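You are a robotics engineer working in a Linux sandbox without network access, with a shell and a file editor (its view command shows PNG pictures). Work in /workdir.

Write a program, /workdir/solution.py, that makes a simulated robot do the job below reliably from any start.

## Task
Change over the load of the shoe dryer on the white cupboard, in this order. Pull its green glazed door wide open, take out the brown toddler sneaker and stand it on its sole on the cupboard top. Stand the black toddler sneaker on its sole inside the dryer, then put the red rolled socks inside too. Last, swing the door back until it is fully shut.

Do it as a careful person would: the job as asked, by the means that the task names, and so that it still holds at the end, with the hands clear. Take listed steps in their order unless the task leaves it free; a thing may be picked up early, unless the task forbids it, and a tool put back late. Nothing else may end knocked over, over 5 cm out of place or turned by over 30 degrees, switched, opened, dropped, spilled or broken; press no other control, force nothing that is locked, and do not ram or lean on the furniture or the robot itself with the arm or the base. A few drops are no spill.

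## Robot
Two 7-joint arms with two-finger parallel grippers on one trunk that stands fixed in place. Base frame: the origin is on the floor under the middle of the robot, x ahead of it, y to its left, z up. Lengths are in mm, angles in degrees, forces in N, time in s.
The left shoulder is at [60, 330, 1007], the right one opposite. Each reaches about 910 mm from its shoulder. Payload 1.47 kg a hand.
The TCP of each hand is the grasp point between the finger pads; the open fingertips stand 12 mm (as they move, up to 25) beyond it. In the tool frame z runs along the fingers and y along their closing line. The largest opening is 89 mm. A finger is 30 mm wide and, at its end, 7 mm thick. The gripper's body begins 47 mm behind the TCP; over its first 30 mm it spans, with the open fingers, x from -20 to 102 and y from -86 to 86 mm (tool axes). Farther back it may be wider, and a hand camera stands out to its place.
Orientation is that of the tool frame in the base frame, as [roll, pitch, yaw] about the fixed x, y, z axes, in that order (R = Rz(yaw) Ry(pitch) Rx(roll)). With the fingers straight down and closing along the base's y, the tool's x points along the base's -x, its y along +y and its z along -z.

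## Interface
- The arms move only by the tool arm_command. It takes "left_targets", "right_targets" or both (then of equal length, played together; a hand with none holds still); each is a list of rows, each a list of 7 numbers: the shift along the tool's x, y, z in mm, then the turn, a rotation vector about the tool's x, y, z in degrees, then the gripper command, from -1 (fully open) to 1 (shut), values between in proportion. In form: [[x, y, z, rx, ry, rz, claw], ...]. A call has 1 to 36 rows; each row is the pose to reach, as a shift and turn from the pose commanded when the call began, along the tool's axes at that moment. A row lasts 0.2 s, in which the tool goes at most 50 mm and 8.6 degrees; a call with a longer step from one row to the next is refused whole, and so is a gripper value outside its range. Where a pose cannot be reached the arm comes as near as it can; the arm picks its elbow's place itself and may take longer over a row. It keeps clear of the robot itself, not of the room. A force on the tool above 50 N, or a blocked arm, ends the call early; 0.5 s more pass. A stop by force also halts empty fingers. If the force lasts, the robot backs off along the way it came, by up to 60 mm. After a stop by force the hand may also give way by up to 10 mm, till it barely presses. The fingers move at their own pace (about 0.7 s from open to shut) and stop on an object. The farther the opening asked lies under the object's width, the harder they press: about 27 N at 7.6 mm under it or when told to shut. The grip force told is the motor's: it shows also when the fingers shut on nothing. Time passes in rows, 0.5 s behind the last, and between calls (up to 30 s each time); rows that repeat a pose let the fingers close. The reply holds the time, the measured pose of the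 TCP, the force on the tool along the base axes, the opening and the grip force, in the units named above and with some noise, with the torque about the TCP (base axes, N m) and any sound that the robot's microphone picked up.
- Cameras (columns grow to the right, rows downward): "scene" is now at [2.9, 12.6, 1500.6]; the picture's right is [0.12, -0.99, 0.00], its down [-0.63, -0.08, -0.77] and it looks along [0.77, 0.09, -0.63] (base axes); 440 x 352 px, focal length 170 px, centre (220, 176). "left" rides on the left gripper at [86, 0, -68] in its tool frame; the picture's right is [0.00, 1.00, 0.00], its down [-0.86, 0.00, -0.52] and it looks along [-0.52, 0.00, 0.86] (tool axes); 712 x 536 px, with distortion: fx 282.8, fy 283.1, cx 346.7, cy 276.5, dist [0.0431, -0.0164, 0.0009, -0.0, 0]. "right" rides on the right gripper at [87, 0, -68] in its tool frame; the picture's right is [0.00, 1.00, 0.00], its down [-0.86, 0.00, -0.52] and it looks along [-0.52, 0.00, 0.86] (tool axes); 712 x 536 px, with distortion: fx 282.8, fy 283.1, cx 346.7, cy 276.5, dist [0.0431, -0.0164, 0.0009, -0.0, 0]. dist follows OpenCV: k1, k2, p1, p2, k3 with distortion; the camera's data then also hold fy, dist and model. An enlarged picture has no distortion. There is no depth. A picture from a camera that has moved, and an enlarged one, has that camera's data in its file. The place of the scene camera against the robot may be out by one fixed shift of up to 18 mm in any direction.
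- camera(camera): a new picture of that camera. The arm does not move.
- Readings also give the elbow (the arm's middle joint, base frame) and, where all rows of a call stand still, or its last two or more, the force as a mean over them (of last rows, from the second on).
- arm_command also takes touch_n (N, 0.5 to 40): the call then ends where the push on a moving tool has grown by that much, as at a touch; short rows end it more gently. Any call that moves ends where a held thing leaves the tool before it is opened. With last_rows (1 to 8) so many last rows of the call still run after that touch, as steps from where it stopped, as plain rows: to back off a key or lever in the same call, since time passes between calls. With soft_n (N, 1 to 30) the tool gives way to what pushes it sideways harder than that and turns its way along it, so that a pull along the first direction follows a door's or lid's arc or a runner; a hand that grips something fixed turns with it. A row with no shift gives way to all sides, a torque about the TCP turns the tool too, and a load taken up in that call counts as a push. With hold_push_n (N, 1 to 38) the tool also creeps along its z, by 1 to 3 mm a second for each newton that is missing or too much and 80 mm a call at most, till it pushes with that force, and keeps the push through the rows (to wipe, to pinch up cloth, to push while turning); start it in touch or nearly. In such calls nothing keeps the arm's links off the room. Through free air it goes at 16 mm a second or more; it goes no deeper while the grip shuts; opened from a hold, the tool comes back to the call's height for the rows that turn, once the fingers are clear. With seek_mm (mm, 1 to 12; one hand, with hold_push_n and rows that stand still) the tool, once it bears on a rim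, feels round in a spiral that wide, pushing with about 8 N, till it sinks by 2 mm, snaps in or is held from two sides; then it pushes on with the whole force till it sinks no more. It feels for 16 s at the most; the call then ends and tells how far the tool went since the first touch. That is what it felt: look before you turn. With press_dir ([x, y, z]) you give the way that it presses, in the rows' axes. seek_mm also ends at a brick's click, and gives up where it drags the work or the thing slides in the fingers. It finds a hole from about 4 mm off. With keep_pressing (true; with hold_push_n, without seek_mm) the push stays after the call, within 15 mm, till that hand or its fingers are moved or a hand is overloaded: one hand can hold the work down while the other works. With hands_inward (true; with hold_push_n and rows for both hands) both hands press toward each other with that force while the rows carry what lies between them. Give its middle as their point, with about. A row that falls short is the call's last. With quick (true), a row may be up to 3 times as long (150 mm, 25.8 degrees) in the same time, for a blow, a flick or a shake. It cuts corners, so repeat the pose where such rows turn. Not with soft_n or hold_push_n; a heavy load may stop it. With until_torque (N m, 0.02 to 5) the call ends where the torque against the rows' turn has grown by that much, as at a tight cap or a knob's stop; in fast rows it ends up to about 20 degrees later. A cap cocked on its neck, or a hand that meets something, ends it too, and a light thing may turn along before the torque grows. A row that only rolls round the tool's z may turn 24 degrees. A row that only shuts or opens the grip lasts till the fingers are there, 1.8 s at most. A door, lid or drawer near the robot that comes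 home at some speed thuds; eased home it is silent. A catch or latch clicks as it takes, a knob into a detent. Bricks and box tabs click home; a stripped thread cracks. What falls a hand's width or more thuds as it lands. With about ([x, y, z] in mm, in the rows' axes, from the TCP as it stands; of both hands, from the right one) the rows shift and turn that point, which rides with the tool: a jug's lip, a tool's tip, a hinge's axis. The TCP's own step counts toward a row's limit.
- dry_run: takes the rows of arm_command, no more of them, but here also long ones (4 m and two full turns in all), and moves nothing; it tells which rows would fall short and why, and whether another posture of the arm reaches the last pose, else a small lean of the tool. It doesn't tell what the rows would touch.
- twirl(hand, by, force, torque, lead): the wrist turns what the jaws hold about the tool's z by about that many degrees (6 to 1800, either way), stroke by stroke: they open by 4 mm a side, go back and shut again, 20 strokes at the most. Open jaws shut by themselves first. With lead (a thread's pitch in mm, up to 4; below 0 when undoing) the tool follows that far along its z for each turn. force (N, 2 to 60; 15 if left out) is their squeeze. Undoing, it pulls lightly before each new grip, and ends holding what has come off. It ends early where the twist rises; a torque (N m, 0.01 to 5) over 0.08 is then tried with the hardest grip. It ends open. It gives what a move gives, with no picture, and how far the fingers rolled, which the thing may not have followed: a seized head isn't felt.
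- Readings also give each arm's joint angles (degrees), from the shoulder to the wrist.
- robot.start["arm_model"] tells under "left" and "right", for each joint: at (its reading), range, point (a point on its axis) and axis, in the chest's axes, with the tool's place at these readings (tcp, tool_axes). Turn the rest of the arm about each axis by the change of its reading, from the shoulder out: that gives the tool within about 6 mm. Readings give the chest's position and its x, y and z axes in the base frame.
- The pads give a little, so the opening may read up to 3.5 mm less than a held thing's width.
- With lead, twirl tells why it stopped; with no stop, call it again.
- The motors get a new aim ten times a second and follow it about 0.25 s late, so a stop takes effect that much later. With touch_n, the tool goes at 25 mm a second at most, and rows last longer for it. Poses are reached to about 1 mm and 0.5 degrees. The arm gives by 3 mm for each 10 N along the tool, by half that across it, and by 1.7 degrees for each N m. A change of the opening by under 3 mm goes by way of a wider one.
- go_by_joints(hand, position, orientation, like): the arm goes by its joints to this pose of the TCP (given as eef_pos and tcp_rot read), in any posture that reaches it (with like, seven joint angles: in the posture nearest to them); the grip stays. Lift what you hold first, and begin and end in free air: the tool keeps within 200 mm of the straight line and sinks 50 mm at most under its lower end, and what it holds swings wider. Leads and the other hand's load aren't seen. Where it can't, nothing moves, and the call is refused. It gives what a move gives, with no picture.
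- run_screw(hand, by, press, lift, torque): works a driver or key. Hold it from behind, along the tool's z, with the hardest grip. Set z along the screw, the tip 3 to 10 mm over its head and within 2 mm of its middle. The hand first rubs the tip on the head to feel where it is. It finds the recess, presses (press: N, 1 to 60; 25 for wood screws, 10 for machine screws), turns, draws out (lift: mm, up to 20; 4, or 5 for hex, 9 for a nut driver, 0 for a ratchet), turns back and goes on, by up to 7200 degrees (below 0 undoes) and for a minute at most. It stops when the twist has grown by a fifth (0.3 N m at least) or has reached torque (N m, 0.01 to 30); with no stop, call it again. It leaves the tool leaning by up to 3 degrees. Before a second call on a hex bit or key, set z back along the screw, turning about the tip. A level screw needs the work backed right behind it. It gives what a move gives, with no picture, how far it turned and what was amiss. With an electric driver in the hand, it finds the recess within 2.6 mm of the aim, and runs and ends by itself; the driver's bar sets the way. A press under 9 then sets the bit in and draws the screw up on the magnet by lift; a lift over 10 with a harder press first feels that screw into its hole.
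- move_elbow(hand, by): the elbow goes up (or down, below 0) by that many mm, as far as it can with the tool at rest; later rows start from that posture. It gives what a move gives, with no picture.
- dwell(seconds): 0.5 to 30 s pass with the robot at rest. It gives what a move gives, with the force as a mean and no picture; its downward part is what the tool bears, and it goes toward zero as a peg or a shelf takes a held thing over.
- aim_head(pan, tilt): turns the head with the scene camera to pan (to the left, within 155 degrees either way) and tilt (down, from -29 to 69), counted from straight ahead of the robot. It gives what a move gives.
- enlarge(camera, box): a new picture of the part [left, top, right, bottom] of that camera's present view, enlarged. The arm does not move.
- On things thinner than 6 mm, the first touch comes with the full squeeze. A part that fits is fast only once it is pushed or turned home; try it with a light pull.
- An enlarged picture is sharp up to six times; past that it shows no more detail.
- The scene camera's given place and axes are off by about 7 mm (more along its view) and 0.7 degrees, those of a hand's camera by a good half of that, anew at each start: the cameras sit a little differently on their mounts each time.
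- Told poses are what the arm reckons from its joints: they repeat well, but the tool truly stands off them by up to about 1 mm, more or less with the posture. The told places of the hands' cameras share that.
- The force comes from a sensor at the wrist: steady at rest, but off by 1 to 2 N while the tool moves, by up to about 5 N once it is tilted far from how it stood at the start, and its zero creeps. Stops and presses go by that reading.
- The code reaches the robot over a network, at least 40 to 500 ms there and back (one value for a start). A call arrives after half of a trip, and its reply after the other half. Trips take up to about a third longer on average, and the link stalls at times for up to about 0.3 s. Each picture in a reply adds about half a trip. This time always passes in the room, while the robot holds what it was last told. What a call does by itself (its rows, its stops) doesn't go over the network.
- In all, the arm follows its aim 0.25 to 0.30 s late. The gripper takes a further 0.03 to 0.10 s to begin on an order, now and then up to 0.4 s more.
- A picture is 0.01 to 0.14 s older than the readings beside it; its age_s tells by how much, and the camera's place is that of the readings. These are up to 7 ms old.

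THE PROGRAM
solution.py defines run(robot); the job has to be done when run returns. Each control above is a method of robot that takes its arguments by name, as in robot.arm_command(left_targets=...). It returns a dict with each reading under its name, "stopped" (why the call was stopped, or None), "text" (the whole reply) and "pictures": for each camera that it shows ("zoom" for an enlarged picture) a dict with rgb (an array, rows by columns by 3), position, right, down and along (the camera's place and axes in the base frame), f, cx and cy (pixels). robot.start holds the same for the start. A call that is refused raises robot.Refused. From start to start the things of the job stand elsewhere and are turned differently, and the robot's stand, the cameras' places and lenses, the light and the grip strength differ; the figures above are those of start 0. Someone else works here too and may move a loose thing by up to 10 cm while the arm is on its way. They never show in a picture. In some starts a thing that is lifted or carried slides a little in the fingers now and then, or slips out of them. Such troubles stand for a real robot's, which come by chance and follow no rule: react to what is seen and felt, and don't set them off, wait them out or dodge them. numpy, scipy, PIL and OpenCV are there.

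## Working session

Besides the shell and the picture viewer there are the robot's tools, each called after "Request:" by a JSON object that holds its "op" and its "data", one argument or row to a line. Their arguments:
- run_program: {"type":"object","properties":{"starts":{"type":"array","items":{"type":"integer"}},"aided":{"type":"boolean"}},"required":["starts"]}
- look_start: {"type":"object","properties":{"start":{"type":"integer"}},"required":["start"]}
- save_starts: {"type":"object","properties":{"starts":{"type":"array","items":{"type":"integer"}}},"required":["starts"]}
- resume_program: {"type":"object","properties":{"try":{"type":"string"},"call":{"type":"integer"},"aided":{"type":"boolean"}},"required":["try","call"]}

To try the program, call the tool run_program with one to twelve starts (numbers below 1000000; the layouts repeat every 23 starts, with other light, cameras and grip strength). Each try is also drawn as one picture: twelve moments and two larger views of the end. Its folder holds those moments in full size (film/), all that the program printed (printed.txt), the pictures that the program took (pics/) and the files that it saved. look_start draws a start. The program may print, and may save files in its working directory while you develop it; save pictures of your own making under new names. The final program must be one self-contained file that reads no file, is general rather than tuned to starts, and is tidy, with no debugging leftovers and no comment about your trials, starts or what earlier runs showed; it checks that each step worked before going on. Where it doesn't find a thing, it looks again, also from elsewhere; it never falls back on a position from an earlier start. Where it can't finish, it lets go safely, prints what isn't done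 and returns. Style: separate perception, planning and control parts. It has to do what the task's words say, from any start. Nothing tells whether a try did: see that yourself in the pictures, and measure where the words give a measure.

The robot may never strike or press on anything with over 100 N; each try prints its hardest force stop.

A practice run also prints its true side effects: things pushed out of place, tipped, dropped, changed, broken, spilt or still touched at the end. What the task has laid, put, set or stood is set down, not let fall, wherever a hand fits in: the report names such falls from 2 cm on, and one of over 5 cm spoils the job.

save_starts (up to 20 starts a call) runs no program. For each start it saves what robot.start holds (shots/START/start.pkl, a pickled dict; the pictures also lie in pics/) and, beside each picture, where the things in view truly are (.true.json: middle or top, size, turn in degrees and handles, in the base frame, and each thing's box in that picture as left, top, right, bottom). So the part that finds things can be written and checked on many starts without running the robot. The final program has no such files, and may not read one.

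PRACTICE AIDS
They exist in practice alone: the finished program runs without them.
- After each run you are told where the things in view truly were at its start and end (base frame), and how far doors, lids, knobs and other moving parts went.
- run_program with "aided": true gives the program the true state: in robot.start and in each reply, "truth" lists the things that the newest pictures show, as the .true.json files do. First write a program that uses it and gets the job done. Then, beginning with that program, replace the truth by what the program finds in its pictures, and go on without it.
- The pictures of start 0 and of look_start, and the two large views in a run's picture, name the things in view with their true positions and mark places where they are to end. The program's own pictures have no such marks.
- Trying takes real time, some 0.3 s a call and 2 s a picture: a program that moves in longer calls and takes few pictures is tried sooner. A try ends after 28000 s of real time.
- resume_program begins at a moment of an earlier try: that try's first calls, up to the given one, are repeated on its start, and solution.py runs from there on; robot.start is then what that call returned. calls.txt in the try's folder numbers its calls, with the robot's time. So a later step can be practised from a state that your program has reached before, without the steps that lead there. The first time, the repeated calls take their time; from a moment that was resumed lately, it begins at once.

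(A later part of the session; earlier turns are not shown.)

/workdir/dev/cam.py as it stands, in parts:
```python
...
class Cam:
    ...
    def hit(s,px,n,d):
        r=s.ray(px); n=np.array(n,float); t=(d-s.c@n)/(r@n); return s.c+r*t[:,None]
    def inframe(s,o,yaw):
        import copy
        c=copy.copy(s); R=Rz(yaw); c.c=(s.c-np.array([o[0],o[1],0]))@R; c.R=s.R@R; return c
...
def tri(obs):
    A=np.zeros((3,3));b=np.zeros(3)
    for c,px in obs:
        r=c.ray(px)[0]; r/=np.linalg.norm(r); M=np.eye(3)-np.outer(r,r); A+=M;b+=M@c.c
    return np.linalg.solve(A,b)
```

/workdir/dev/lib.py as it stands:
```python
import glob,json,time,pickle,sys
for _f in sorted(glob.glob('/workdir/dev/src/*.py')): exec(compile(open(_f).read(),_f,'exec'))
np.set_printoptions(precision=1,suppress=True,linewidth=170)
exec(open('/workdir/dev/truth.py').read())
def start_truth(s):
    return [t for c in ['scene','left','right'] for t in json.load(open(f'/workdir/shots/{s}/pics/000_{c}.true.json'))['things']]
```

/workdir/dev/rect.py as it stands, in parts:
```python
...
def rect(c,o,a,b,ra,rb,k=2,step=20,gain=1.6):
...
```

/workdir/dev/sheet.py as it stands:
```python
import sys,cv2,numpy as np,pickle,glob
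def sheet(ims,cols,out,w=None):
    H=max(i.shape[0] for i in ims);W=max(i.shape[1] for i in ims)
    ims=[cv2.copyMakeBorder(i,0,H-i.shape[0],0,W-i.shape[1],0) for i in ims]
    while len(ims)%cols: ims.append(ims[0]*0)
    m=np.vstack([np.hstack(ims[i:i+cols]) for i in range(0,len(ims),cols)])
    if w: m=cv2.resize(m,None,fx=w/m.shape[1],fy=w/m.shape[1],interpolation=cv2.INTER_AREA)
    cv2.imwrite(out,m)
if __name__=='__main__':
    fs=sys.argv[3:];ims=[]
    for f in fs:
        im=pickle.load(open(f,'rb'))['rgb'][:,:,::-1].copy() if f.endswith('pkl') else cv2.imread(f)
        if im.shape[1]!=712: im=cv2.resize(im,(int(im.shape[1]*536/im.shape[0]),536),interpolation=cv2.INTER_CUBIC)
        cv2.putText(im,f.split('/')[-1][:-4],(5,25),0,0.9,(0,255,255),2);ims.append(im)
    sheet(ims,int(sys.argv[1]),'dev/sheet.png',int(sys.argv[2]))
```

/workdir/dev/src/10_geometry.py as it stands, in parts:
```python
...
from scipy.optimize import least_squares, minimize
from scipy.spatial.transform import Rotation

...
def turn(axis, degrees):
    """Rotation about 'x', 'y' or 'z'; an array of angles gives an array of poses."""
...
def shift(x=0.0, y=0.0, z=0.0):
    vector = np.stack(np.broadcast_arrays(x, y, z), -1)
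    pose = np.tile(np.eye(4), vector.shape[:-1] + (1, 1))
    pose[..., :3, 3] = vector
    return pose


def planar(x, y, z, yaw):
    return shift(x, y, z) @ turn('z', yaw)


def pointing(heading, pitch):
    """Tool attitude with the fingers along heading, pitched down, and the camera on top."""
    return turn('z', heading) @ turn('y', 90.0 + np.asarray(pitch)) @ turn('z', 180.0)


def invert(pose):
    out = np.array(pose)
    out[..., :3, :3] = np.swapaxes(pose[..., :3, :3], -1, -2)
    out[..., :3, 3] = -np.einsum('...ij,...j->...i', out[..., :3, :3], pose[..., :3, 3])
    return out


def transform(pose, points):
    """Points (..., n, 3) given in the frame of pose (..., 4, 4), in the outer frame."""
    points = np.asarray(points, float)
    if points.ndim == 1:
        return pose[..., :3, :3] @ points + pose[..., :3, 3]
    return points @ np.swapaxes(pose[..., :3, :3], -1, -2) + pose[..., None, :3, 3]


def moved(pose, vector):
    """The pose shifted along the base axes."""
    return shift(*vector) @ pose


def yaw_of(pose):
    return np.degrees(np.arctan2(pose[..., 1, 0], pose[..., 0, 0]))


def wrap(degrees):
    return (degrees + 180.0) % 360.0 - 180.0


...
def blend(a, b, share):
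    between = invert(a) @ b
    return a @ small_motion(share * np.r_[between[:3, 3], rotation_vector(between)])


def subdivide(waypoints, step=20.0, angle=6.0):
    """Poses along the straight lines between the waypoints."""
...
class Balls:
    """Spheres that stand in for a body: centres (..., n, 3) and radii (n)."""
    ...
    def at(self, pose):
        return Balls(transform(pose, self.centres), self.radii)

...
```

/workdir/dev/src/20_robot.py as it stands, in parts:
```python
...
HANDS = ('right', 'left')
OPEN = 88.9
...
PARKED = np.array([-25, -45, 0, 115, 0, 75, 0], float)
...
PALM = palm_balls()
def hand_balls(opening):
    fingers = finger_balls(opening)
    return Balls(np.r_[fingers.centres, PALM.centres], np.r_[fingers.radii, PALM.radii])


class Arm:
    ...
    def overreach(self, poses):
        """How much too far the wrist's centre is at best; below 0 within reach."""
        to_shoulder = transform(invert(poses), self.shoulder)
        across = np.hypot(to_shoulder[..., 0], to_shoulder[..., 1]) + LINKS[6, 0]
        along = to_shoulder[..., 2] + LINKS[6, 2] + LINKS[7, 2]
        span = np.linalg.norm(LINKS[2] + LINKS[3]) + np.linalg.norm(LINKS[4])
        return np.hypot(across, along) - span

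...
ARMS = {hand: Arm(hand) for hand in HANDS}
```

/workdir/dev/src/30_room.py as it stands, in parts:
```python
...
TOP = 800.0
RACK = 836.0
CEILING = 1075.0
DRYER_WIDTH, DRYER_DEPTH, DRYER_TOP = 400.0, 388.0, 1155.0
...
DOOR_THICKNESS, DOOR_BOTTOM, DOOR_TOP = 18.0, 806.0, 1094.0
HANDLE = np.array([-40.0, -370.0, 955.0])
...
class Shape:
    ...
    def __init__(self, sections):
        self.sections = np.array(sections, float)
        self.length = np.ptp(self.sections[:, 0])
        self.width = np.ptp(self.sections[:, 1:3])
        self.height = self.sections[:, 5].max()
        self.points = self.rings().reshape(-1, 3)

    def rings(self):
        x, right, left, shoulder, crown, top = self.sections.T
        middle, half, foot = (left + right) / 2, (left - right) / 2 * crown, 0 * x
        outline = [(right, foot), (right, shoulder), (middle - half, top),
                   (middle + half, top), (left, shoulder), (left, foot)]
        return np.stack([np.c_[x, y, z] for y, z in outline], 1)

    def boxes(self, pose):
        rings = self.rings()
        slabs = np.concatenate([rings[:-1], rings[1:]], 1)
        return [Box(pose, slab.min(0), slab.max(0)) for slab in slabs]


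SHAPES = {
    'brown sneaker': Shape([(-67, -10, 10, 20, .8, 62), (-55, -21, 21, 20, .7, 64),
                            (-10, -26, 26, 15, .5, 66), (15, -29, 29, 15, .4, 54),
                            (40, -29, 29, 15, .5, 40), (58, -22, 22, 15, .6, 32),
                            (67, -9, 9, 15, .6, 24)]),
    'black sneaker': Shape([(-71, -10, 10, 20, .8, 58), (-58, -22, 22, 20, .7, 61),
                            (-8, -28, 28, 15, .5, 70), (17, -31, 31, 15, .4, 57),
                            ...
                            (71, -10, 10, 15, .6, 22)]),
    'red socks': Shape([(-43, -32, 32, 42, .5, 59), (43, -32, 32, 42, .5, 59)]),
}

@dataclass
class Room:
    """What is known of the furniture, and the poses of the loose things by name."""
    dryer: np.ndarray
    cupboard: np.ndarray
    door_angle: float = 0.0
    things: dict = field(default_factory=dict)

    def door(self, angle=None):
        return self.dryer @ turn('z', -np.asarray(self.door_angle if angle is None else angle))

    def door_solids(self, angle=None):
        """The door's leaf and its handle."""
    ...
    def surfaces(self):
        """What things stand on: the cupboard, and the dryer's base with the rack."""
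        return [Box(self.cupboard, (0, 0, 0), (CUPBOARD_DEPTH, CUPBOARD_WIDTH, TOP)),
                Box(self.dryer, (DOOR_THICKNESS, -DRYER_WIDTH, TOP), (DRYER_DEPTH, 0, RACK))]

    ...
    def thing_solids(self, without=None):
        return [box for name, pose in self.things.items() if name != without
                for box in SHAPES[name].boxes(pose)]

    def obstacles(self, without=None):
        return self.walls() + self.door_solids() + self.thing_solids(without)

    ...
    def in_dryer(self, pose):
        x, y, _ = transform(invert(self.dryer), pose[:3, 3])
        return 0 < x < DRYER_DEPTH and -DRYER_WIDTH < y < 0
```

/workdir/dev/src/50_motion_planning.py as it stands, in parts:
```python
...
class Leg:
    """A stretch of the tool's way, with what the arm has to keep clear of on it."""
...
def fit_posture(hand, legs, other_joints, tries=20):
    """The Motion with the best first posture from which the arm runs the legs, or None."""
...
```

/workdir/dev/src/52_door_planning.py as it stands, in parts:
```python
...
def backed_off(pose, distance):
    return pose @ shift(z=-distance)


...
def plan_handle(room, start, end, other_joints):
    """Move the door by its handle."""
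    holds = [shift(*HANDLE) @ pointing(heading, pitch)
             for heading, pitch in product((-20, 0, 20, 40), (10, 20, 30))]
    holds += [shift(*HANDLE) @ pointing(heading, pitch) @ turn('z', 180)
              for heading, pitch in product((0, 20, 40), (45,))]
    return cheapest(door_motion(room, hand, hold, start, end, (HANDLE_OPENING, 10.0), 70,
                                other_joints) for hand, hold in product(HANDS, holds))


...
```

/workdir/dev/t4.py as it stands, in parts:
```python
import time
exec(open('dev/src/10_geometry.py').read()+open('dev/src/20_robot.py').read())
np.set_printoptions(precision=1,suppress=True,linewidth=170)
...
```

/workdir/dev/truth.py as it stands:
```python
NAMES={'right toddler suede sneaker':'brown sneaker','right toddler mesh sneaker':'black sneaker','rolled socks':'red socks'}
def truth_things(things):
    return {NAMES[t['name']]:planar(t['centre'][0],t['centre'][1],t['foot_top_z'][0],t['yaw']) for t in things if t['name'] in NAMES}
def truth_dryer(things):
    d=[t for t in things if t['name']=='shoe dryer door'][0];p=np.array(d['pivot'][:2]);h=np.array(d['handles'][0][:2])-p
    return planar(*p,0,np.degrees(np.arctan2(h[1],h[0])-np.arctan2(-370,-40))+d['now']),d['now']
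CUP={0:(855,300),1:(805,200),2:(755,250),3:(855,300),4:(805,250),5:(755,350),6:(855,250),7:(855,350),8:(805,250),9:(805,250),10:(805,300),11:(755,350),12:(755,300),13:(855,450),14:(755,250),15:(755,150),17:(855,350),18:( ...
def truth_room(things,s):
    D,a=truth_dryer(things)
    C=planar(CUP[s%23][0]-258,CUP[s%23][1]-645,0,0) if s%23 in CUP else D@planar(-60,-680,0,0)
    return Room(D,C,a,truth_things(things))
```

Request:
{"op": "run_program", "data": {
  "starts": [2],
  "aided": true
}}

```text
start 2: the program ran to its end; ended at 124 s after 75 calls; force stops 0; side effects: none; picture: runs/010_start2/film.png
truly, at the start (base frame, mm): shoe dryer door middle [569.0, 60.0, 953.0], turned to 0.0 degrees (shut 0.0, open 110.0); right toddler suede sneaker middle [680.0, 20.0, 869.0], turned -180.0 degrees; shoe-care cupboard top top [755.0, 250.0, 800.0], turned -90.0 degrees; right toddler mesh sneaker middle [593.0, -325.0, 835.0], turned 73.0 degrees; shoe dryer top [740.0, 70.0, 836.0], turned 90.0 degrees; rolled socks middle [725.0, -333.0, 830.0], turned -69.0 degrees; start button of the shoe dryer middle [558.0, -80.0, 1128.0], slid to -0.0 (shut 0.0, open 4.0); shoe dryer middle [756.0, 70.0, 977.0], turned 90.0 degrees
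truly, at the end (base frame, mm): shoe dryer door middle [569.0, 60.0, 953.0], turned to 0.0 degrees (shut 0.0, open 110.0); right toddler suede sneaker middle [680.0, 20.0, 869.0], turned -180.0 degrees; right toddler mesh sneaker middle [593.0, -325.0, 835.0], turned 73.0 degrees; shoe dryer top [740.0, 70.0, 836.0], turned 90.0 degrees; rolled socks middle [725.0, -333.0, 830.0], turned -69.0 degrees; start button of the shoe dryer middle [558.0, -80.0, 1128.0], slid to -0.0 (shut 0.0, open 4.0); shoe dryer middle [756.0, 70.0, 977.0], turned 90.0 degrees
truly, parts that move: shoe dryer door turns from 0 (shut) to 110 (open) degrees: 0 at the start, 0 to 105.5 on the way, 0 at the end; start button of the shoe dryer slides from 0 (shut) to 4 (open) mm: -0 at the start, -0 to -0 on the way, -0 at the end; shoe dryer fan turns from 0 (shut) to 360 (open) degrees: -0 at the start, -0 to -0 on the way, -0 at the end
54.2 l 1 [365.7, 308.9, 1156.2] F [-0.1, 0.3, 0.1] w 88.8 0.1
55.9 l J [367.0, 389.1, 1223.2] F [0.1, 0.3, 0.0] w 88.8 0.0
57.5 l J [358.3, 468.9, 1282.7] F [0.2, -0.1, 0.0] w 88.8 0.0
   door 105.4
60.8 r J [482.7, -161.7, 1302.0] F [-0.4, -1.1, 1.2] w 88.8 0.0
62.3 r J [291.6, 158.4, 1309.7] F [-0.5, -0.6, 1.0] w 88.8 0.1
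64.5 r J [515.2, -13.7, 949.4] F [0.1, -0.6, 0.9] w 88.8 0.0
66.5 r J [513.6, -22.0, 950.4] F [0.0, -0.9, 1.0] w 88.8 0.0
68.4 r J [505.1, -37.0, 947.3] F [-0.2, -0.6, 0.9] w 88.8 0.1
70.4 r J [488.4, -57.5, 939.9] F [0.2, -0.5, 1.0] w 88.8 0.2
72.2 r J [469.7, 141.4, 945.4] F [-0.4, -1.0, 1.1] w 88.8 0.0
73.9 r J [412.6, 173.2, 931.9] F [-0.3, -0.5, 0.9] w 88.8 0.1
75.7 r J [531.6, 49.4, 970.9] F [0.1, -0.6, 0.8] w 88.8 0.0
77.5 r J [494.8, 82.4, 904.9] F [-0.5, -0.9, 0.7] w 88.8 0.0
79.2 r J [589.2, -14.6, 932.1] F [-0.1, -0.5, 1.0] w 88.8 0.1
85.4 r J [444.5, 27.0, 965.1] F [-0.3, -0.6, 0.5] w 88.8 0.1
87.0 r J [367.5, -125.3, 970.4] F [0.4, 0.1, 0.2] w 88.8 0.1
89.6 r J [358.4, -468.7, 1282.4] F [0.2, -0.1, 0.0] w 88.8 0.0
91.9 l 1 [357.9, 469.3, 1282.8] F [0.0, 0.5, -0.4] w 69.9 0.0
93.5 l J [366.1, 309.1, 1156.1] F [-0.2, 0.2, -0.1] w 69.9 0.1
95.1 l 5 [365.7, 310.2, 1086.0] F [-0.2, 0.0, -0.1] w 69.9 0.0
96.4 l 1 [365.6, 309.7, 1086.1] F [-0.1, 0.0, -0.2] w 27.6 0.0
   door 105.1
98.2 l 6 [366.9, 224.2, 1086.2] F [-0.1, 0.1, 0.1] w 27.6 0.0
   door 79.4
99.8 l 5 [399.6, 154.0, 1086.3] F [0.1, 0.0, -0.2] w 27.6 0.0
   door 55.6
101.5 l 5 [454.0, 100.9, 1085.8] F [-0.1, -0.2, 0.1] w 27.6 0.1
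   door 34.1
102.7 l 1 [454.0, 100.9, 1085.4] F [-0.1, 0.3, 0.1] w 70.5 0.1
   door 34.0
103.9 l 3 [454.8, 101.4, 1156.0] F [0.0, -0.1, -0.2] w 70.5 0.2
   door 34.0
106.7 l 1 [454.7, 101.3, 1156.5] F [-0.1, -0.1, 0.2] w 50.4 0.0
109.6 l J [371.7, 73.2, 1270.7] F [0.3, 0.5, -0.2] w 50.4 0.0
111.5 l J [278.2, 103.4, 1378.7] F [0.0, 0.6, -0.9] w 50.4 0.1
113.2 l J [267.7, -14.2, 1004.3] F [-0.3, 0.4, -0.2] w 50.4 0.1
114.9 l 5 [316.6, -10.6, 955.3] F [-0.2, 0.3, -0.1] w 50.4 0.0
116.2 l 1 [315.2, -11.9, 955.5] F [-2.5, -2.4, -0.1] w 12.0 26.5
   door 34.8
117.8 l 5 [377.1, -56.0, 955.5] F [-4.0, -5.1, 0.3] w 12.0 26.7
   door 23.2
119.4 l 5 [446.6, -86.4, 955.6] F [-3.5, -9.0, 0.4] w 12.0 26.5
   door 11.6
121.0 l 5 [520.5, -102.1, 955.6] F [-2.5, -12.6, 0.8] w 12.0 26.1 heard: click
   door -0.0
122.6 l 1 [520.5, -102.3, 955.6] F [-0.4, 0.4, 0.1] w 50.4 0.1
   door 0.0
123.8 l 3 [490.5, -122.3, 1002.1] F [-0.3, 0.9, -0.5] w 50.4 0.0
   door 0.0
```

```bash
cd /workdir; head -42 runs/010*/printed.txt | tail -36; python3 dev/sheet.py 3 1700 runs/010*/shot0[1-9].pkl
```

```text
15.1 l 1 [358.3, 469.0, 1282.5] F [-0.4, 0.2, -0.1] w 50.1 0.0
17.3 l J [475.1, 245.5, 1317.3] F [0.0, 0.5, -0.5] w 50.1 0.0
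19.6 l J [410.1, -63.5, 1325.8] F [0.1, 0.3, -0.8] w 50.1 0.0
22.1 l J [483.7, -132.2, 1004.6] F [-0.7, 0.1, -0.2] w 50.1 0.1
23.7 l 5 [521.9, -99.3, 954.8] F [-2.2, 0.2, -0.3] w 49.7 0.0
25.0 l 1 [522.8, -99.0, 955.1] F [1.6, 0.6, 1.2] w 11.6 26.2
   door 0.2
26.6 l 5 [447.9, -83.1, 954.9] F [1.0, 2.6, 1.4] w 11.6 26.1
   door 12.1
28.2 l 5 [380.0, -53.2, 955.1] F [2.7, 4.5, 1.6] w 11.6 25.7
   door 23.5
29.8 l 5 [317.8, -9.5, 954.9] F [6.2, 6.9, 4.7] w 11.6 25.7
   door 35.3
31.9 l 1 [317.6, -9.3, 954.8] F [0.1, 0.3, -0.5] w 50.1 0.1
   door 33.5
33.1 l 3 [265.5, -17.1, 1004.1] F [-0.1, 0.2, -0.6] w 50.1 0.1
   door 33.5
35.6 l 1 [265.9, -17.1, 1004.2] F [0.0, 0.6, -0.5] w 69.9 0.1
38.5 l J [209.6, -119.0, 1256.0] F [0.4, 0.1, -0.4] w 69.9 0.0
40.3 l J [357.5, -31.9, 1200.9] F [-0.1, -0.1, -0.2] w 69.9 0.1
42.1 l J [454.9, 101.4, 1156.2] F [-0.1, -0.2, 0.3] w 69.9 0.0
43.7 l 5 [454.8, 101.1, 1086.2] F [0.2, -0.2, -0.2] w 69.9 0.1
45.6 l 1 [454.6, 100.2, 1086.1] F [-0.2, -0.1, -0.1] w 27.9 0.0
   door 33.5
47.4 l 6 [393.7, 161.6, 1085.0] F [-0.1, 0.2, 0.1] w 27.9 0.1
   door 59.9
49.0 l 5 [365.3, 232.2, 1086.7] F [-0.1, 0.0, -0.2] w 27.9 0.3
   door 83.1
50.6 l 5 [366.0, 309.9, 1086.6] F [-0.2, -0.2, -0.1] w 27.9 0.0
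   door 105.5
52.0 l 1 [365.9, 310.1, 1086.7] F [0.3, 0.0, 0.1] w 69.9 0.1
   door 105.4
53.2 l 3 [365.7, 308.9, 1156.2] F [-0.1, 0.0, -0.3] w 69.9 0.0
   door 105.4
54.2 l 1 [365.7, 308.9, 1156.2] F [-0.1, 0.3, 0.1] w 88.8 0.1
55.9 l J [367.0, 389.1, 1223.2] F [0.1, 0.3, 0.0] w 88.8 0.0
```

View /workdir/dev/sheet.png

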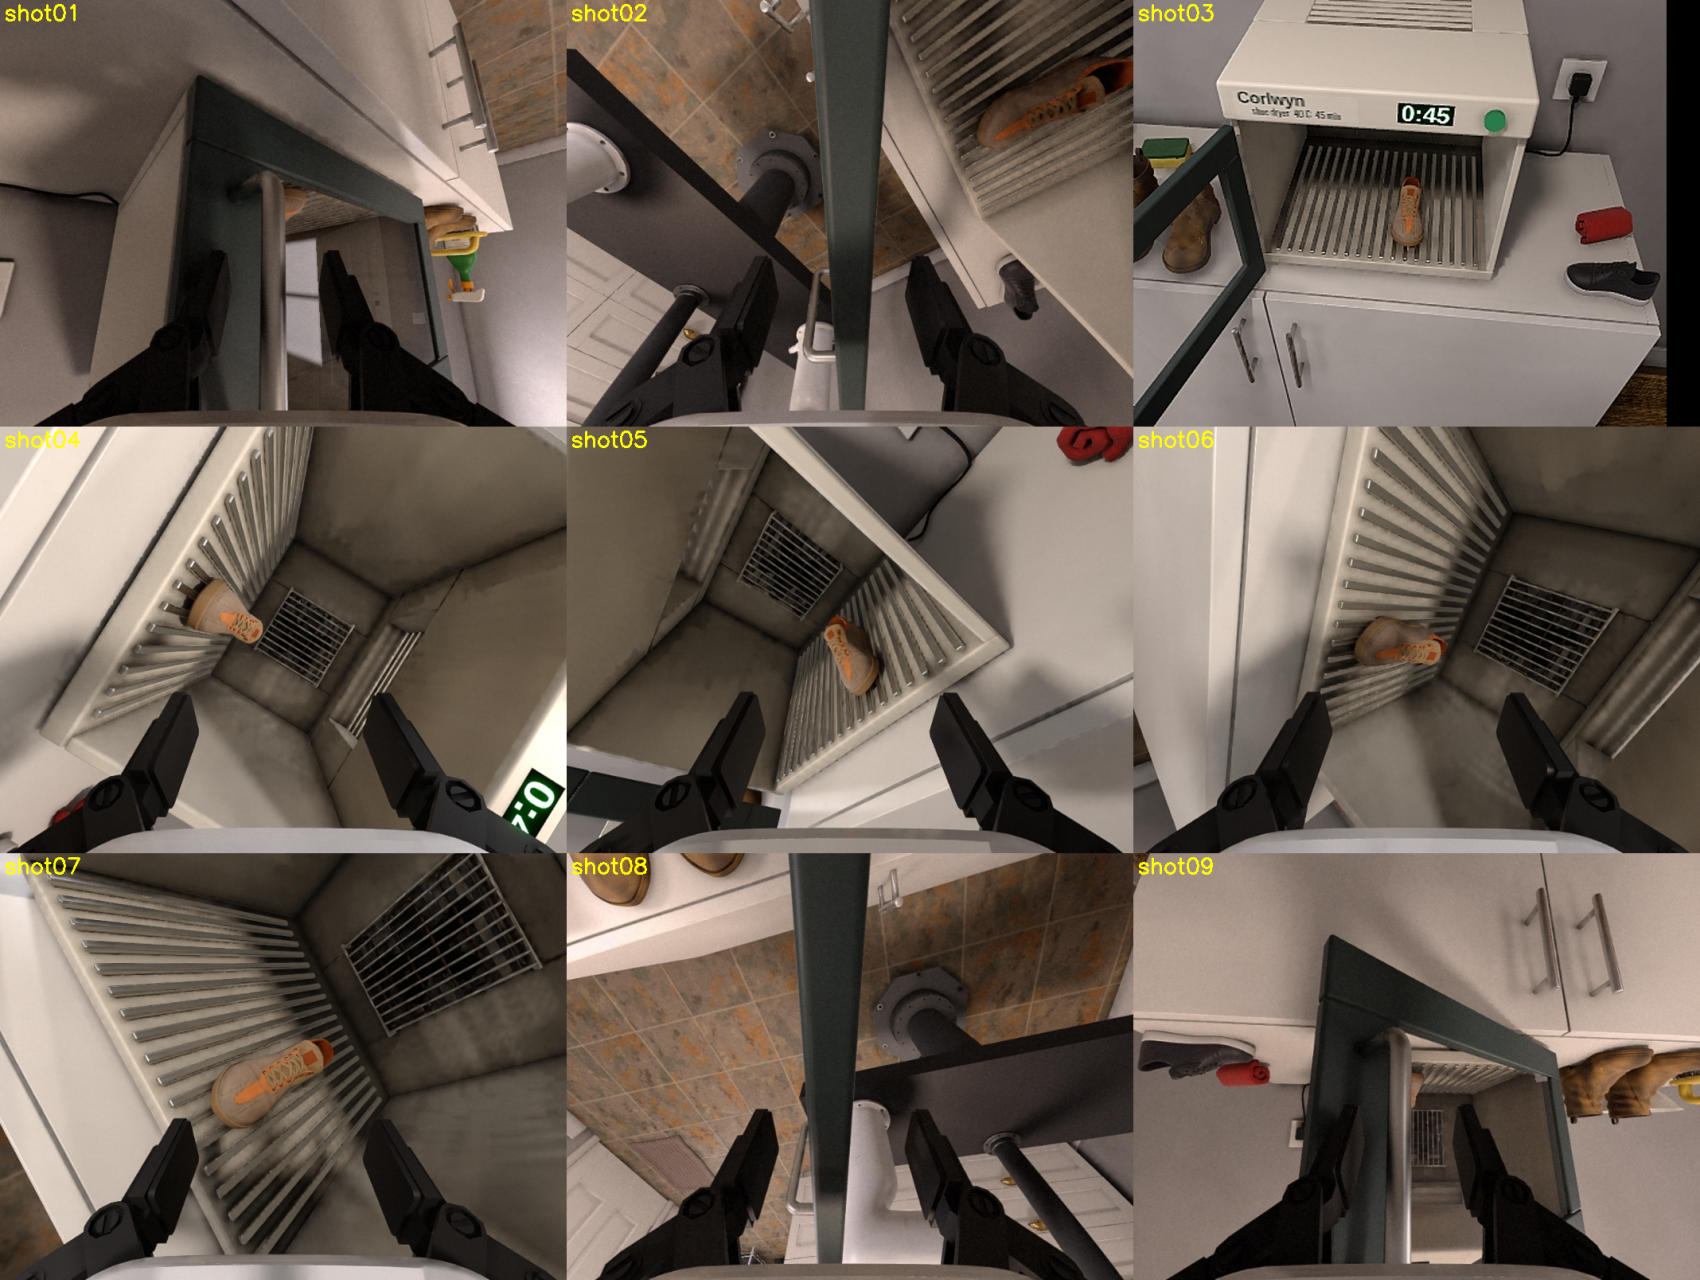

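```bash
cd /workdir; cat > dev/t6.py <<'E'
from rect import *
L=lambda f:Cam(pickle.load(open(f,'rb'))).inframe((562,270),0)
ims=[]
a=L('runs/010_start2/shot04.pkl');b=L('runs/010_start2/shot05.pkl');z=L('runs/010_start2/shot03.pkl');z0=L('runs/010_start2/shot00.pkl')
for c,u in((a,18),(z,18),(z0,0)):
    ims.append(rect(c,np.array([u,0,0.]),np.array([0,-1,0.]),np.array([0,0,1.]),(-30,430),(780,1180),k=1.35,gain=1.3));print(c.c)
s=712/567
print('ceiling back corner',tri([(a,[388*s,(597-427)*s]),(L('runs/010_start2/shot06.pkl'),[(1690-1134)*s,(560-427)*s])]), a.hit([[388*s,(597-427)*s],[320*s,(722-427)*s]],[1,0,0],338))
sheet(ims,3,'dev/sheet.png')
E
python3 dev/t6.py
```

```text
[-148.3 -249.9  929.4]
[-570.  -259.2 1483.3]
[-569.9 -259.2 1483.3]
ceiling back corner [ 314.9  -47.9 1073.5] [[ 338.   -35.8 1077.2]
 [ 338.  -339.3 1092.5]]
```

View /workdir/dev/sheet.png

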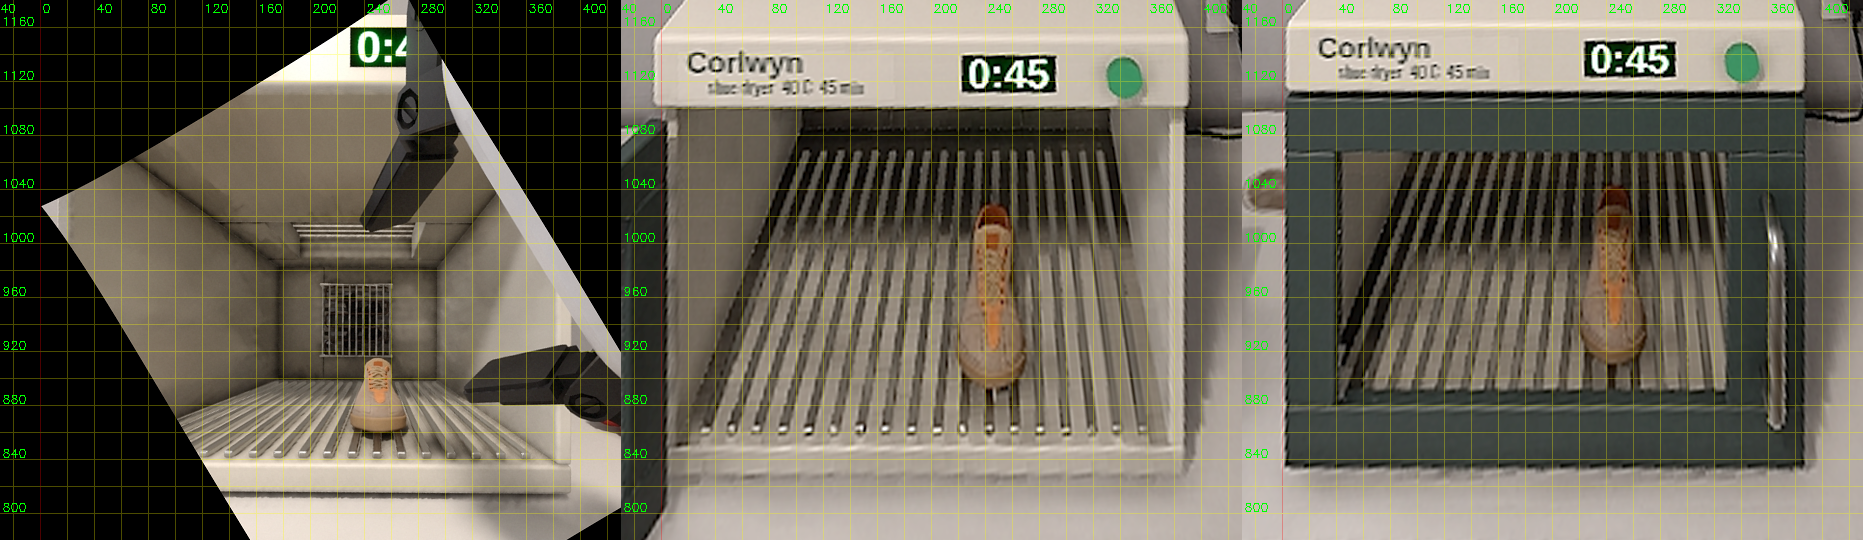

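```bash
cd /workdir/dev/src; python3 - <<'E'
import re
s=open('10_geometry.py').read()
s=s.replace("from scipy.spatial.transform import Rotation","from scipy.spatial import ConvexHull\nfrom scipy.spatial.transform import Rotation")
s+='''

@dataclass
class Hull:
    """The convex body inside the planes (normal, offset) in the frame of pose."""
    pose: np.ndarray
    planes: np.ndarray

    def distance(self, points):
        local = transform(invert(self.pose), points)
        return (local @ self.planes[:, :3].T + self.planes[:, 3]).max(-1)
'''
open('10_geometry.py','w').write(s)
s=open('30_room.py').read()
s=s.replace('''        self.points = self.rings().reshape(-1, 3)
''','''        self.points = self.rings().reshape(-1, 3)
        self.balls = Balls(self.points, np.zeros(len(self.points)))
        normals = np.array([(x, y, z) for x, y, z in product((-2, -1, 0, 1, 2), repeat=3)
                            if np.gcd.reduce((x, y, z)) == 1 and (z >= 0 or x == y == 0)
                            and abs(x) + abs(y) + abs(z) < 4], float)
        normals /= np.linalg.norm(normals, axis=1, keepdims=True)
        self.planes = np.c_[normals, -(self.points @ normals.T).max(0)]
''')
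s=s[:s.index("    def boxes(self, pose):")]+'''    def solid(self, pose):
        return Hull(pose, self.planes)
'''+s[s.index("\n\nSHAPES = {"):]
s=s.replace('''        return [box for name, pose in self.things.items() if name != without
                for box in SHAPES[name].boxes(pose)]''','''        return [SHAPES[name].solid(pose) for name, pose in self.things.items() if name != without]''')
s=s.replace("CEILING = 1075.0","CEILING = 1084.0")
open('30_room.py','w').write(s)
s=open('10_geometry.py').read().replace("from scipy.spatial import ConvexHull\n","");open('10_geometry.py','w').write(s)
s=open('52_door_planning.py').read()
s=s.replace('''    holds = [shift(*HANDLE) @ pointing(heading, pitch)
             for heading, pitch in product((-20, 0, 20, 40), (10, 20, 30))]
    holds += [shift(*HANDLE) @ pointing(heading, pitch) @ turn('z', 180)
              for heading, pitch in product((0, 20, 40), (45,))]
''','''    attitudes = ((15, 0), (30, 0), (35, 180), (45, 180))
    holds = [backed_off(shift(*HANDLE) @ pointing(heading, pitch) @ turn('z', roll), 6)
             for heading, (pitch, roll) in product((-15, 0, 15, 30), attitudes)]
''')
open('52_door_planning.py','w').write(s)
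E
cat > 54_carry_planning.py <<'E'


# ======================================================================================
# Planning: picking up and setting down
# ======================================================================================

HAND_MARGIN = 6.0
SURFACE_ALLOWANCE = 3.0
LIFT = 20.0
BALANCE_POINT = {'brown sneaker': -4.0, 'black sneaker': -4.0, 'red socks': 0.0}


@dataclass
class Grasps:
    """Poses of the tool in a thing's frame: square to it, and askew about those."""
    square: np.ndarray
    square_cost: np.ndarray
    poses: np.ndarray
    parent: np.ndarray
    opening: np.ndarray
    skew: np.ndarray
    cost: np.ndarray


@dataclass
class Transfer:
    """A way to take a thing from one pose to another."""
    motion: Motion
    hold: np.ndarray
    goal: np.ndarray
    cost: float


def crowding(gap, wanted):
    """Cost of a gap: none from the wanted one on, and endless under the hand's margin."""
    cost = 8 * np.clip((wanted - gap) / (wanted - HAND_MARGIN), 0, 1) ** 2
    return np.where(gap < HAND_MARGIN, np.inf, cost)


def make_grasps(name):
    """Grasps across the width of a thing that stands as it should."""
    shape = SHAPES[name]
    body = [shape.solid(np.eye(4))]
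    square, square_cost, rows = [], [], []
    for heading, pitch, along in product((0, 180), (25, 35, 45, 55, 70, 90, 110), (-30, -15, 0, 15)):
        x = BALANCE_POINT[name] + along
        top = np.interp(x, shape.sections[:, 0], shape.sections[:, 5])
        for height in np.arange(26, top - 12, 4):
            attitude = pointing(heading, pitch)
            if PALM.at(shift(x, 0, height) @ attitude).gap(body) > 5:
                break
        else:
            continue
        if abs(x) > shape.length / 2 - 25:
            continue
        cost = (along / 9) ** 2 + (height - 26) / 3 + max(0, 40 - pitch) / 8
        for yaw, roll, opening in product((0, 10, -10, 20, -20, 30, -30), (0, 12, -12, 24, -24),
                                          (OPEN, 76.0)):
            pose = planar(x, 0, height + abs(roll) / 2, yaw) @ turn('x', roll) @ attitude
            rows.append((pose, len(square), opening, np.hypot(yaw, 1.3 * roll)))
        square.append(shift(x, 0, height) @ attitude)
        square_cost.append(cost)
    poses, parent, opening, skew = map(np.array, zip(*rows))
    play = np.zeros(len(poses))
    for width in np.unique(opening):
        play[opening == width] = hand_balls(width).at(poses[opening == width]).gap(body)
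    cost = np.array(square_cost)[parent] + (skew / 9) ** 2 + 0.1 * np.maximum(10 - play, 0) ** 2
    keep = play > 3
    return Grasps(np.array(square), np.array(square_cost), poses[keep], parent[keep],
                  opening[keep], skew[keep], cost[keep])


GRASPS = {name: make_grasps(name) for name in SHAPES}


class CarryPlanner:
    """Plans how a hand takes one thing from where it is to one of several goals."""

    def __init__(self, room, name):
        self.room, self.name, self.shape, self.grasps = room, name, SHAPES[name], GRASPS[name]
        self.surfaces, self.obstacles = room.surfaces(), room.obstacles(without=name)

    def hand_gap(self, poses, opening):
        balls = hand_balls(opening).at(poses)
        return balls.gap(self.obstacles), balls.gap(self.surfaces) + SURFACE_ALLOWANCE

    def stance_costs(self, poses, opening):
        """For each hand, what it costs to have the tool at these poses."""
        reach = {hand: ARMS[hand].overreach(poses) for hand in HANDS}
        near = np.minimum(*reach.values()) < -8
        cost = np.full(len(poses), np.inf)
        beside, below = self.hand_gap(poses[near], opening)
        cost[near] = crowding(beside, 25) + crowding(below, HAND_MARGIN + 1) / 4
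        return {hand: cost + np.where(over < -8, np.maximum(over + 50, 0) / 12, np.inf)
                for hand, over in reach.items()}

    def pick_costs(self, start, most_skew):
        grasps = self.grasps
        costs = {hand: np.full(len(grasps.cost), np.inf) for hand in HANDS}
        for opening in np.unique(grasps.opening):
            chosen = (grasps.opening == opening) & (grasps.skew <= most_skew)
            for hand, cost in self.stance_costs(start @ grasps.poses[chosen], opening).items():
                costs[hand][chosen] = cost + grasps.cost[chosen]
        return costs

    def options(self, start, goals, goal_costs, most_skew):
        """Rows (cost, hand, grasp, goal) at whose two ends the hand fits, cheapest first."""
        picks, found = self.pick_costs(start, most_skew), []
        for index, square in enumerate(self.grasps.square):
            family = np.flatnonzero(self.grasps.parent == index)
            if not any(np.isfinite(picks[hand][family]).any() for hand in HANDS):
                continue
            places = self.stance_costs(goals @ square, OPEN)
            for hand in HANDS:
                place = places[hand] + goal_costs
                place = place + np.abs(wrap(yaw_of(goals) - yaw_of(start))) / 60
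                for grasp, goal in product(family[np.argsort(picks[hand][family])[:4]],
                                           np.argsort(place)[:25]):
                    cost = picks[hand][grasp] + place[goal]
                    if np.isfinite(cost):
                        found.append((cost, hand, grasp, goal))
        return sorted(found)

    def way_out(self, hold, thing, opening):
        """Waypoints by which the open hand leaves the thing for free air, or None."""
        backward = -hold[:3, 2] * (1, 1, 0)
        along = thing[:3, 0] * np.sign(backward @ thing[:3, 0] + 1e-6)
        body = [self.shape.solid(thing)]
        inside = self.room.in_dryer(thing)
        steps = [-hold[:3, 2] * 60, along * 45 + (0, 0, 45), along * 60 + (0, 0, 25), (0, 0, 60)]
        for step in steps[inside:]:
            first = moved(hold, step)
            last = (self.in_front(first, np.array([[0.0, 0, 0]]), 10) if inside
                    else moved(first, (0, 0, max(0, TOP + 125 - first[2, 3]))))
            poses = subdivide([hold, first, last], 10)
            if (np.min(self.hand_gap(poses, opening)) > HAND_MARGIN - 1
                    and hand_balls(opening).at(poses).gap(body).min() > 2.5):
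                return [hold, first, last]
        return None

    def in_front(self, pose, points, gap):
        """The pose drawn back from the dryer till its points are that far before its mouth."""
        depth = transform(invert(self.room.dryer) @ pose, points)[:, 0].max()
        return moved(pose, self.room.dryer[:3, 0] * min(0, DOOR_THICKNESS - gap - depth))

    def carry_routes(self, start, goal):
        """Lists of the thing's poses from start to goal, the lowest and shortest first."""
        inside = self.room.in_dryer(start), self.room.in_dryer(goal)
        if inside == (False, True):
            for route in self.carry_routes(goal, start):
                yield route[::-1]
            return
        low = max(start[2, 3], goal[2, 3]) + LIFT
        for height in (low, TOP + 90):
            a, b = (moved(pose, (0, 0, height - pose[2, 3])) for pose in (start, goal))
            if inside[0] == inside[1]:
                yield [start, a, b, goal]
                continue
            a = moved(start, (0, 0, LIFT))
            across = self.room.dryer[:3, 1]
            for gap, turn_early in product((18, 60), (0.0, 1.0)):
                gates = []
                for pose, side, share in ((a, -325, 0.0), (b, -455, turn_early)):
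                    gate = np.array(pose)
                    gate[:3, :3] = blend(start, goal, share)[:3, :3]
                    offset = side - transform(invert(self.room.dryer), pose[:3, 3])[1]
                    gates.append(self.in_front(moved(gate, across * offset), self.shape.points, gap))
                out = self.in_front(a, self.shape.points, gap)
                yield [start, a, blend(a, out, 0.6), *gates, b, goal]
                yield [start, a, out, self.in_front(b, self.shape.points, gap), b, goal]

    def carry_clear(self, route, hold):
        things = subdivide(route, 15)
        gaps = self.shape.balls.at(things).gap(self.obstacles)
        ramp = 3.0 * np.arange(len(gaps))
        needed = np.minimum(np.minimum(gaps[0] + ramp - 8, gaps[-1] + ramp[::-1] - 8), 12)
        hand = np.min(self.hand_gap(things[2:] @ hold, self.shape.width), 0)
        return (gaps > needed).all() and (hand > HAND_MARGIN).all()

    def realise(self, hand, grasp, start, goal):
        """The Motion for one option, or None."""
        hold, opening = start @ self.grasps.poses[grasp], self.grasps.opening[grasp]
        square = self.grasps.square[self.grasps.parent[grasp]]
        way_in, way_out = self.way_out(hold, start, opening), self.way_out(goal @ square, goal, OPEN)
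        if way_in is None or way_out is None:
            return None
        solids = self.surfaces + self.obstacles
        lifted = moved(hold, (0, 0, LIFT / 2))
        fitted = 0
        for route in self.carry_routes(start, goal):
            # A thing gripped askew comes square to the fingers, and the hand goes on from there.
            route = [hold @ invert(square), lifted @ invert(square), *route[1 + (len(route) < 4):]]
            if self.grasps.skew[grasp] > 0:
                route[2] = blend(route[2], moved(route[1], route[2][:3, 3] - route[1][:3, 3]), 1.0)
            if not self.carry_clear(route, square):
                continue
            legs = {'reach': Leg(way_in[::-1], opening, solids),
                    'carry': Leg([pose @ square for pose in route], opening, solids),
                    'leave': Leg(way_out, OPEN, solids)}
            motion, fitted = fit_posture(hand, legs, PARKED), fitted + 1
            if motion or fitted == 2:
                return motion
        return None

    def plan(self, start, goals, goal_costs, most_skew, patience=60):
        """The best Transfer found, or None."""
        best, failures, successes = None, {}, 0
        for cost, hand, grasp, goal in self.options(start, goals, goal_costs, most_skew):
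            keys = (hand, self.grasps.parent[grasp]), (hand, 'goal', goal)
            if any(failures.get(key, 0) >= 3 for key in keys):
                continue
            motion = self.realise(hand, grasp, start, goals[goal])
            for key in keys:
                failures[key] = failures.get(key, 0) + 1
            patience -= 1
            if motion:
                successes += 1
                if best is None or cost + motion.cost / 2 < best.cost:
                    best = Transfer(motion, self.grasps.poses[grasp], goals[goal],
                                    cost + motion.cost / 2)
            if successes == 4 or patience == 0:
                break
        return best

    def spots(self, frame, xs, ys, height, yaws, wanted_gap):
        """Poses on a grid at which the thing stands free, and their costs."""
        x, y, yaw = np.array(list(product(xs, ys, yaws))).T
        poses = frame @ planar(x, y, height, yaw)
        gap = self.shape.balls.at(poses).gap(self.obstacles)
        poses, gap = poses[gap > 14], gap[gap > 14]
        return poses, crowding(gap, wanted_gap)

    def rack_spots(self):
        yaws = [end + yaw for end in (0, 180) for yaw in (-30, -15, 0, 15, 30, 45)]
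        front = 48 + self.shape.length / 2
        poses, costs = self.spots(self.room.dryer, front + np.array([0, 35, 80]),
                                  np.arange(-325, -80, 25), RACK, yaws, 45)
        local = invert(self.room.dryer) @ poses
        return poses, costs + (local[:, 0, 3] - front) / 40 + np.abs(local[:, 1, 0]) * 2

    def top_spots(self, wanted_gap):
        right_wall = transform(invert(self.room.cupboard) @ self.room.dryer, (0, -DRYER_WIDTH, 0))
        poses, costs = self.spots(self.room.cupboard, np.arange(60, 380, 28),
                                  np.arange(45, right_wall[1], 22), TOP, range(0, 360, 15),
                                  wanted_gap)
        footprint = transform(invert(self.room.cupboard) @ poses, self.shape.points)
        edge = np.minimum(footprint[..., 0].min(1) - 20, footprint[..., 1].min(1))
        return poses[edge > 8], (costs + crowding(edge, 35) / 2)[edge > 8]
E
cd /workdir; cat > dev/t7.py <<'E'
exec(open('/workdir/dev/lib.py').read())
print({n:(len(g.square),len(g.poses)) for n,g in GRASPS.items()})
def d(room,T,start):
    if T is None: return 'NONE'
    z=T.hold[:3,2];g=invert(room.dryer)@T.goal
    return f"{T.motion.hand[0]} c{T.cost:.0f} s{T.hold[0,3]:.0f} h{T.hold[2,3]:.0f} z{z} w{T.motion.legs['reach'].opening:.0f} ->({g[0,3]:.0f},{g[1,3]:.0f},{yaw_of(g):.0f})"
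for s in map(int,sys.argv[1:]) if len(sys.argv)>1 else range(23):
    room=truth_room(start_truth(s),s);room.door_angle=105;t=time.time();out=[]
    for n in SHAPES:
        P=CarryPlanner(room,n)
        goals,c=P.top_spots(70) if n[:2]=='br' else P.rack_spots()
        if n[:2]=='bl': c=c+np.abs((invert(room.dryer)@goals)[:,1,3]+125)/25
        T=P.plan(room.things[n],goals,c,21);out.append(d(room,T,room.things[n]))
        if T: room.things[n]=T.goal
    print(s,' | '.join(out),round(time.time()-t))
E
python3 dev/t7.py
```

```text
{'brown sneaker': (48, 1574), 'black sneaker': (49, 1206), 'red socks': (34, 552)}Traceback (most recent call last):
  File "/workdir/dev/t7.py", line 13, in <module>
    T=P.plan(room.things[n],goals,c,21);out.append(d(room,T,room.things[n]))
  File "/workdir/dev/src/54_carry_planning.py", line 212, in plan
    motion = self.realise(hand, grasp, start, goals[goal])
  File "/workdir/dev/src/54_carry_planning.py", line 184, in realise
    way_in, way_out = self.way_out(hold, start, opening), self.way_out(goal @ square, goal, OPEN)
                      ~~~~~~~~~~~~^^^^^^^^^^^^^^^^^^^^^^
  File "/workdir/dev/src/54_carry_planning.py", line 131, in way_out
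    for step in steps[inside:]:
                ~~~~~^^^^^^^^^
TypeError: slice indices must be integers or None or have an __index__ method
```

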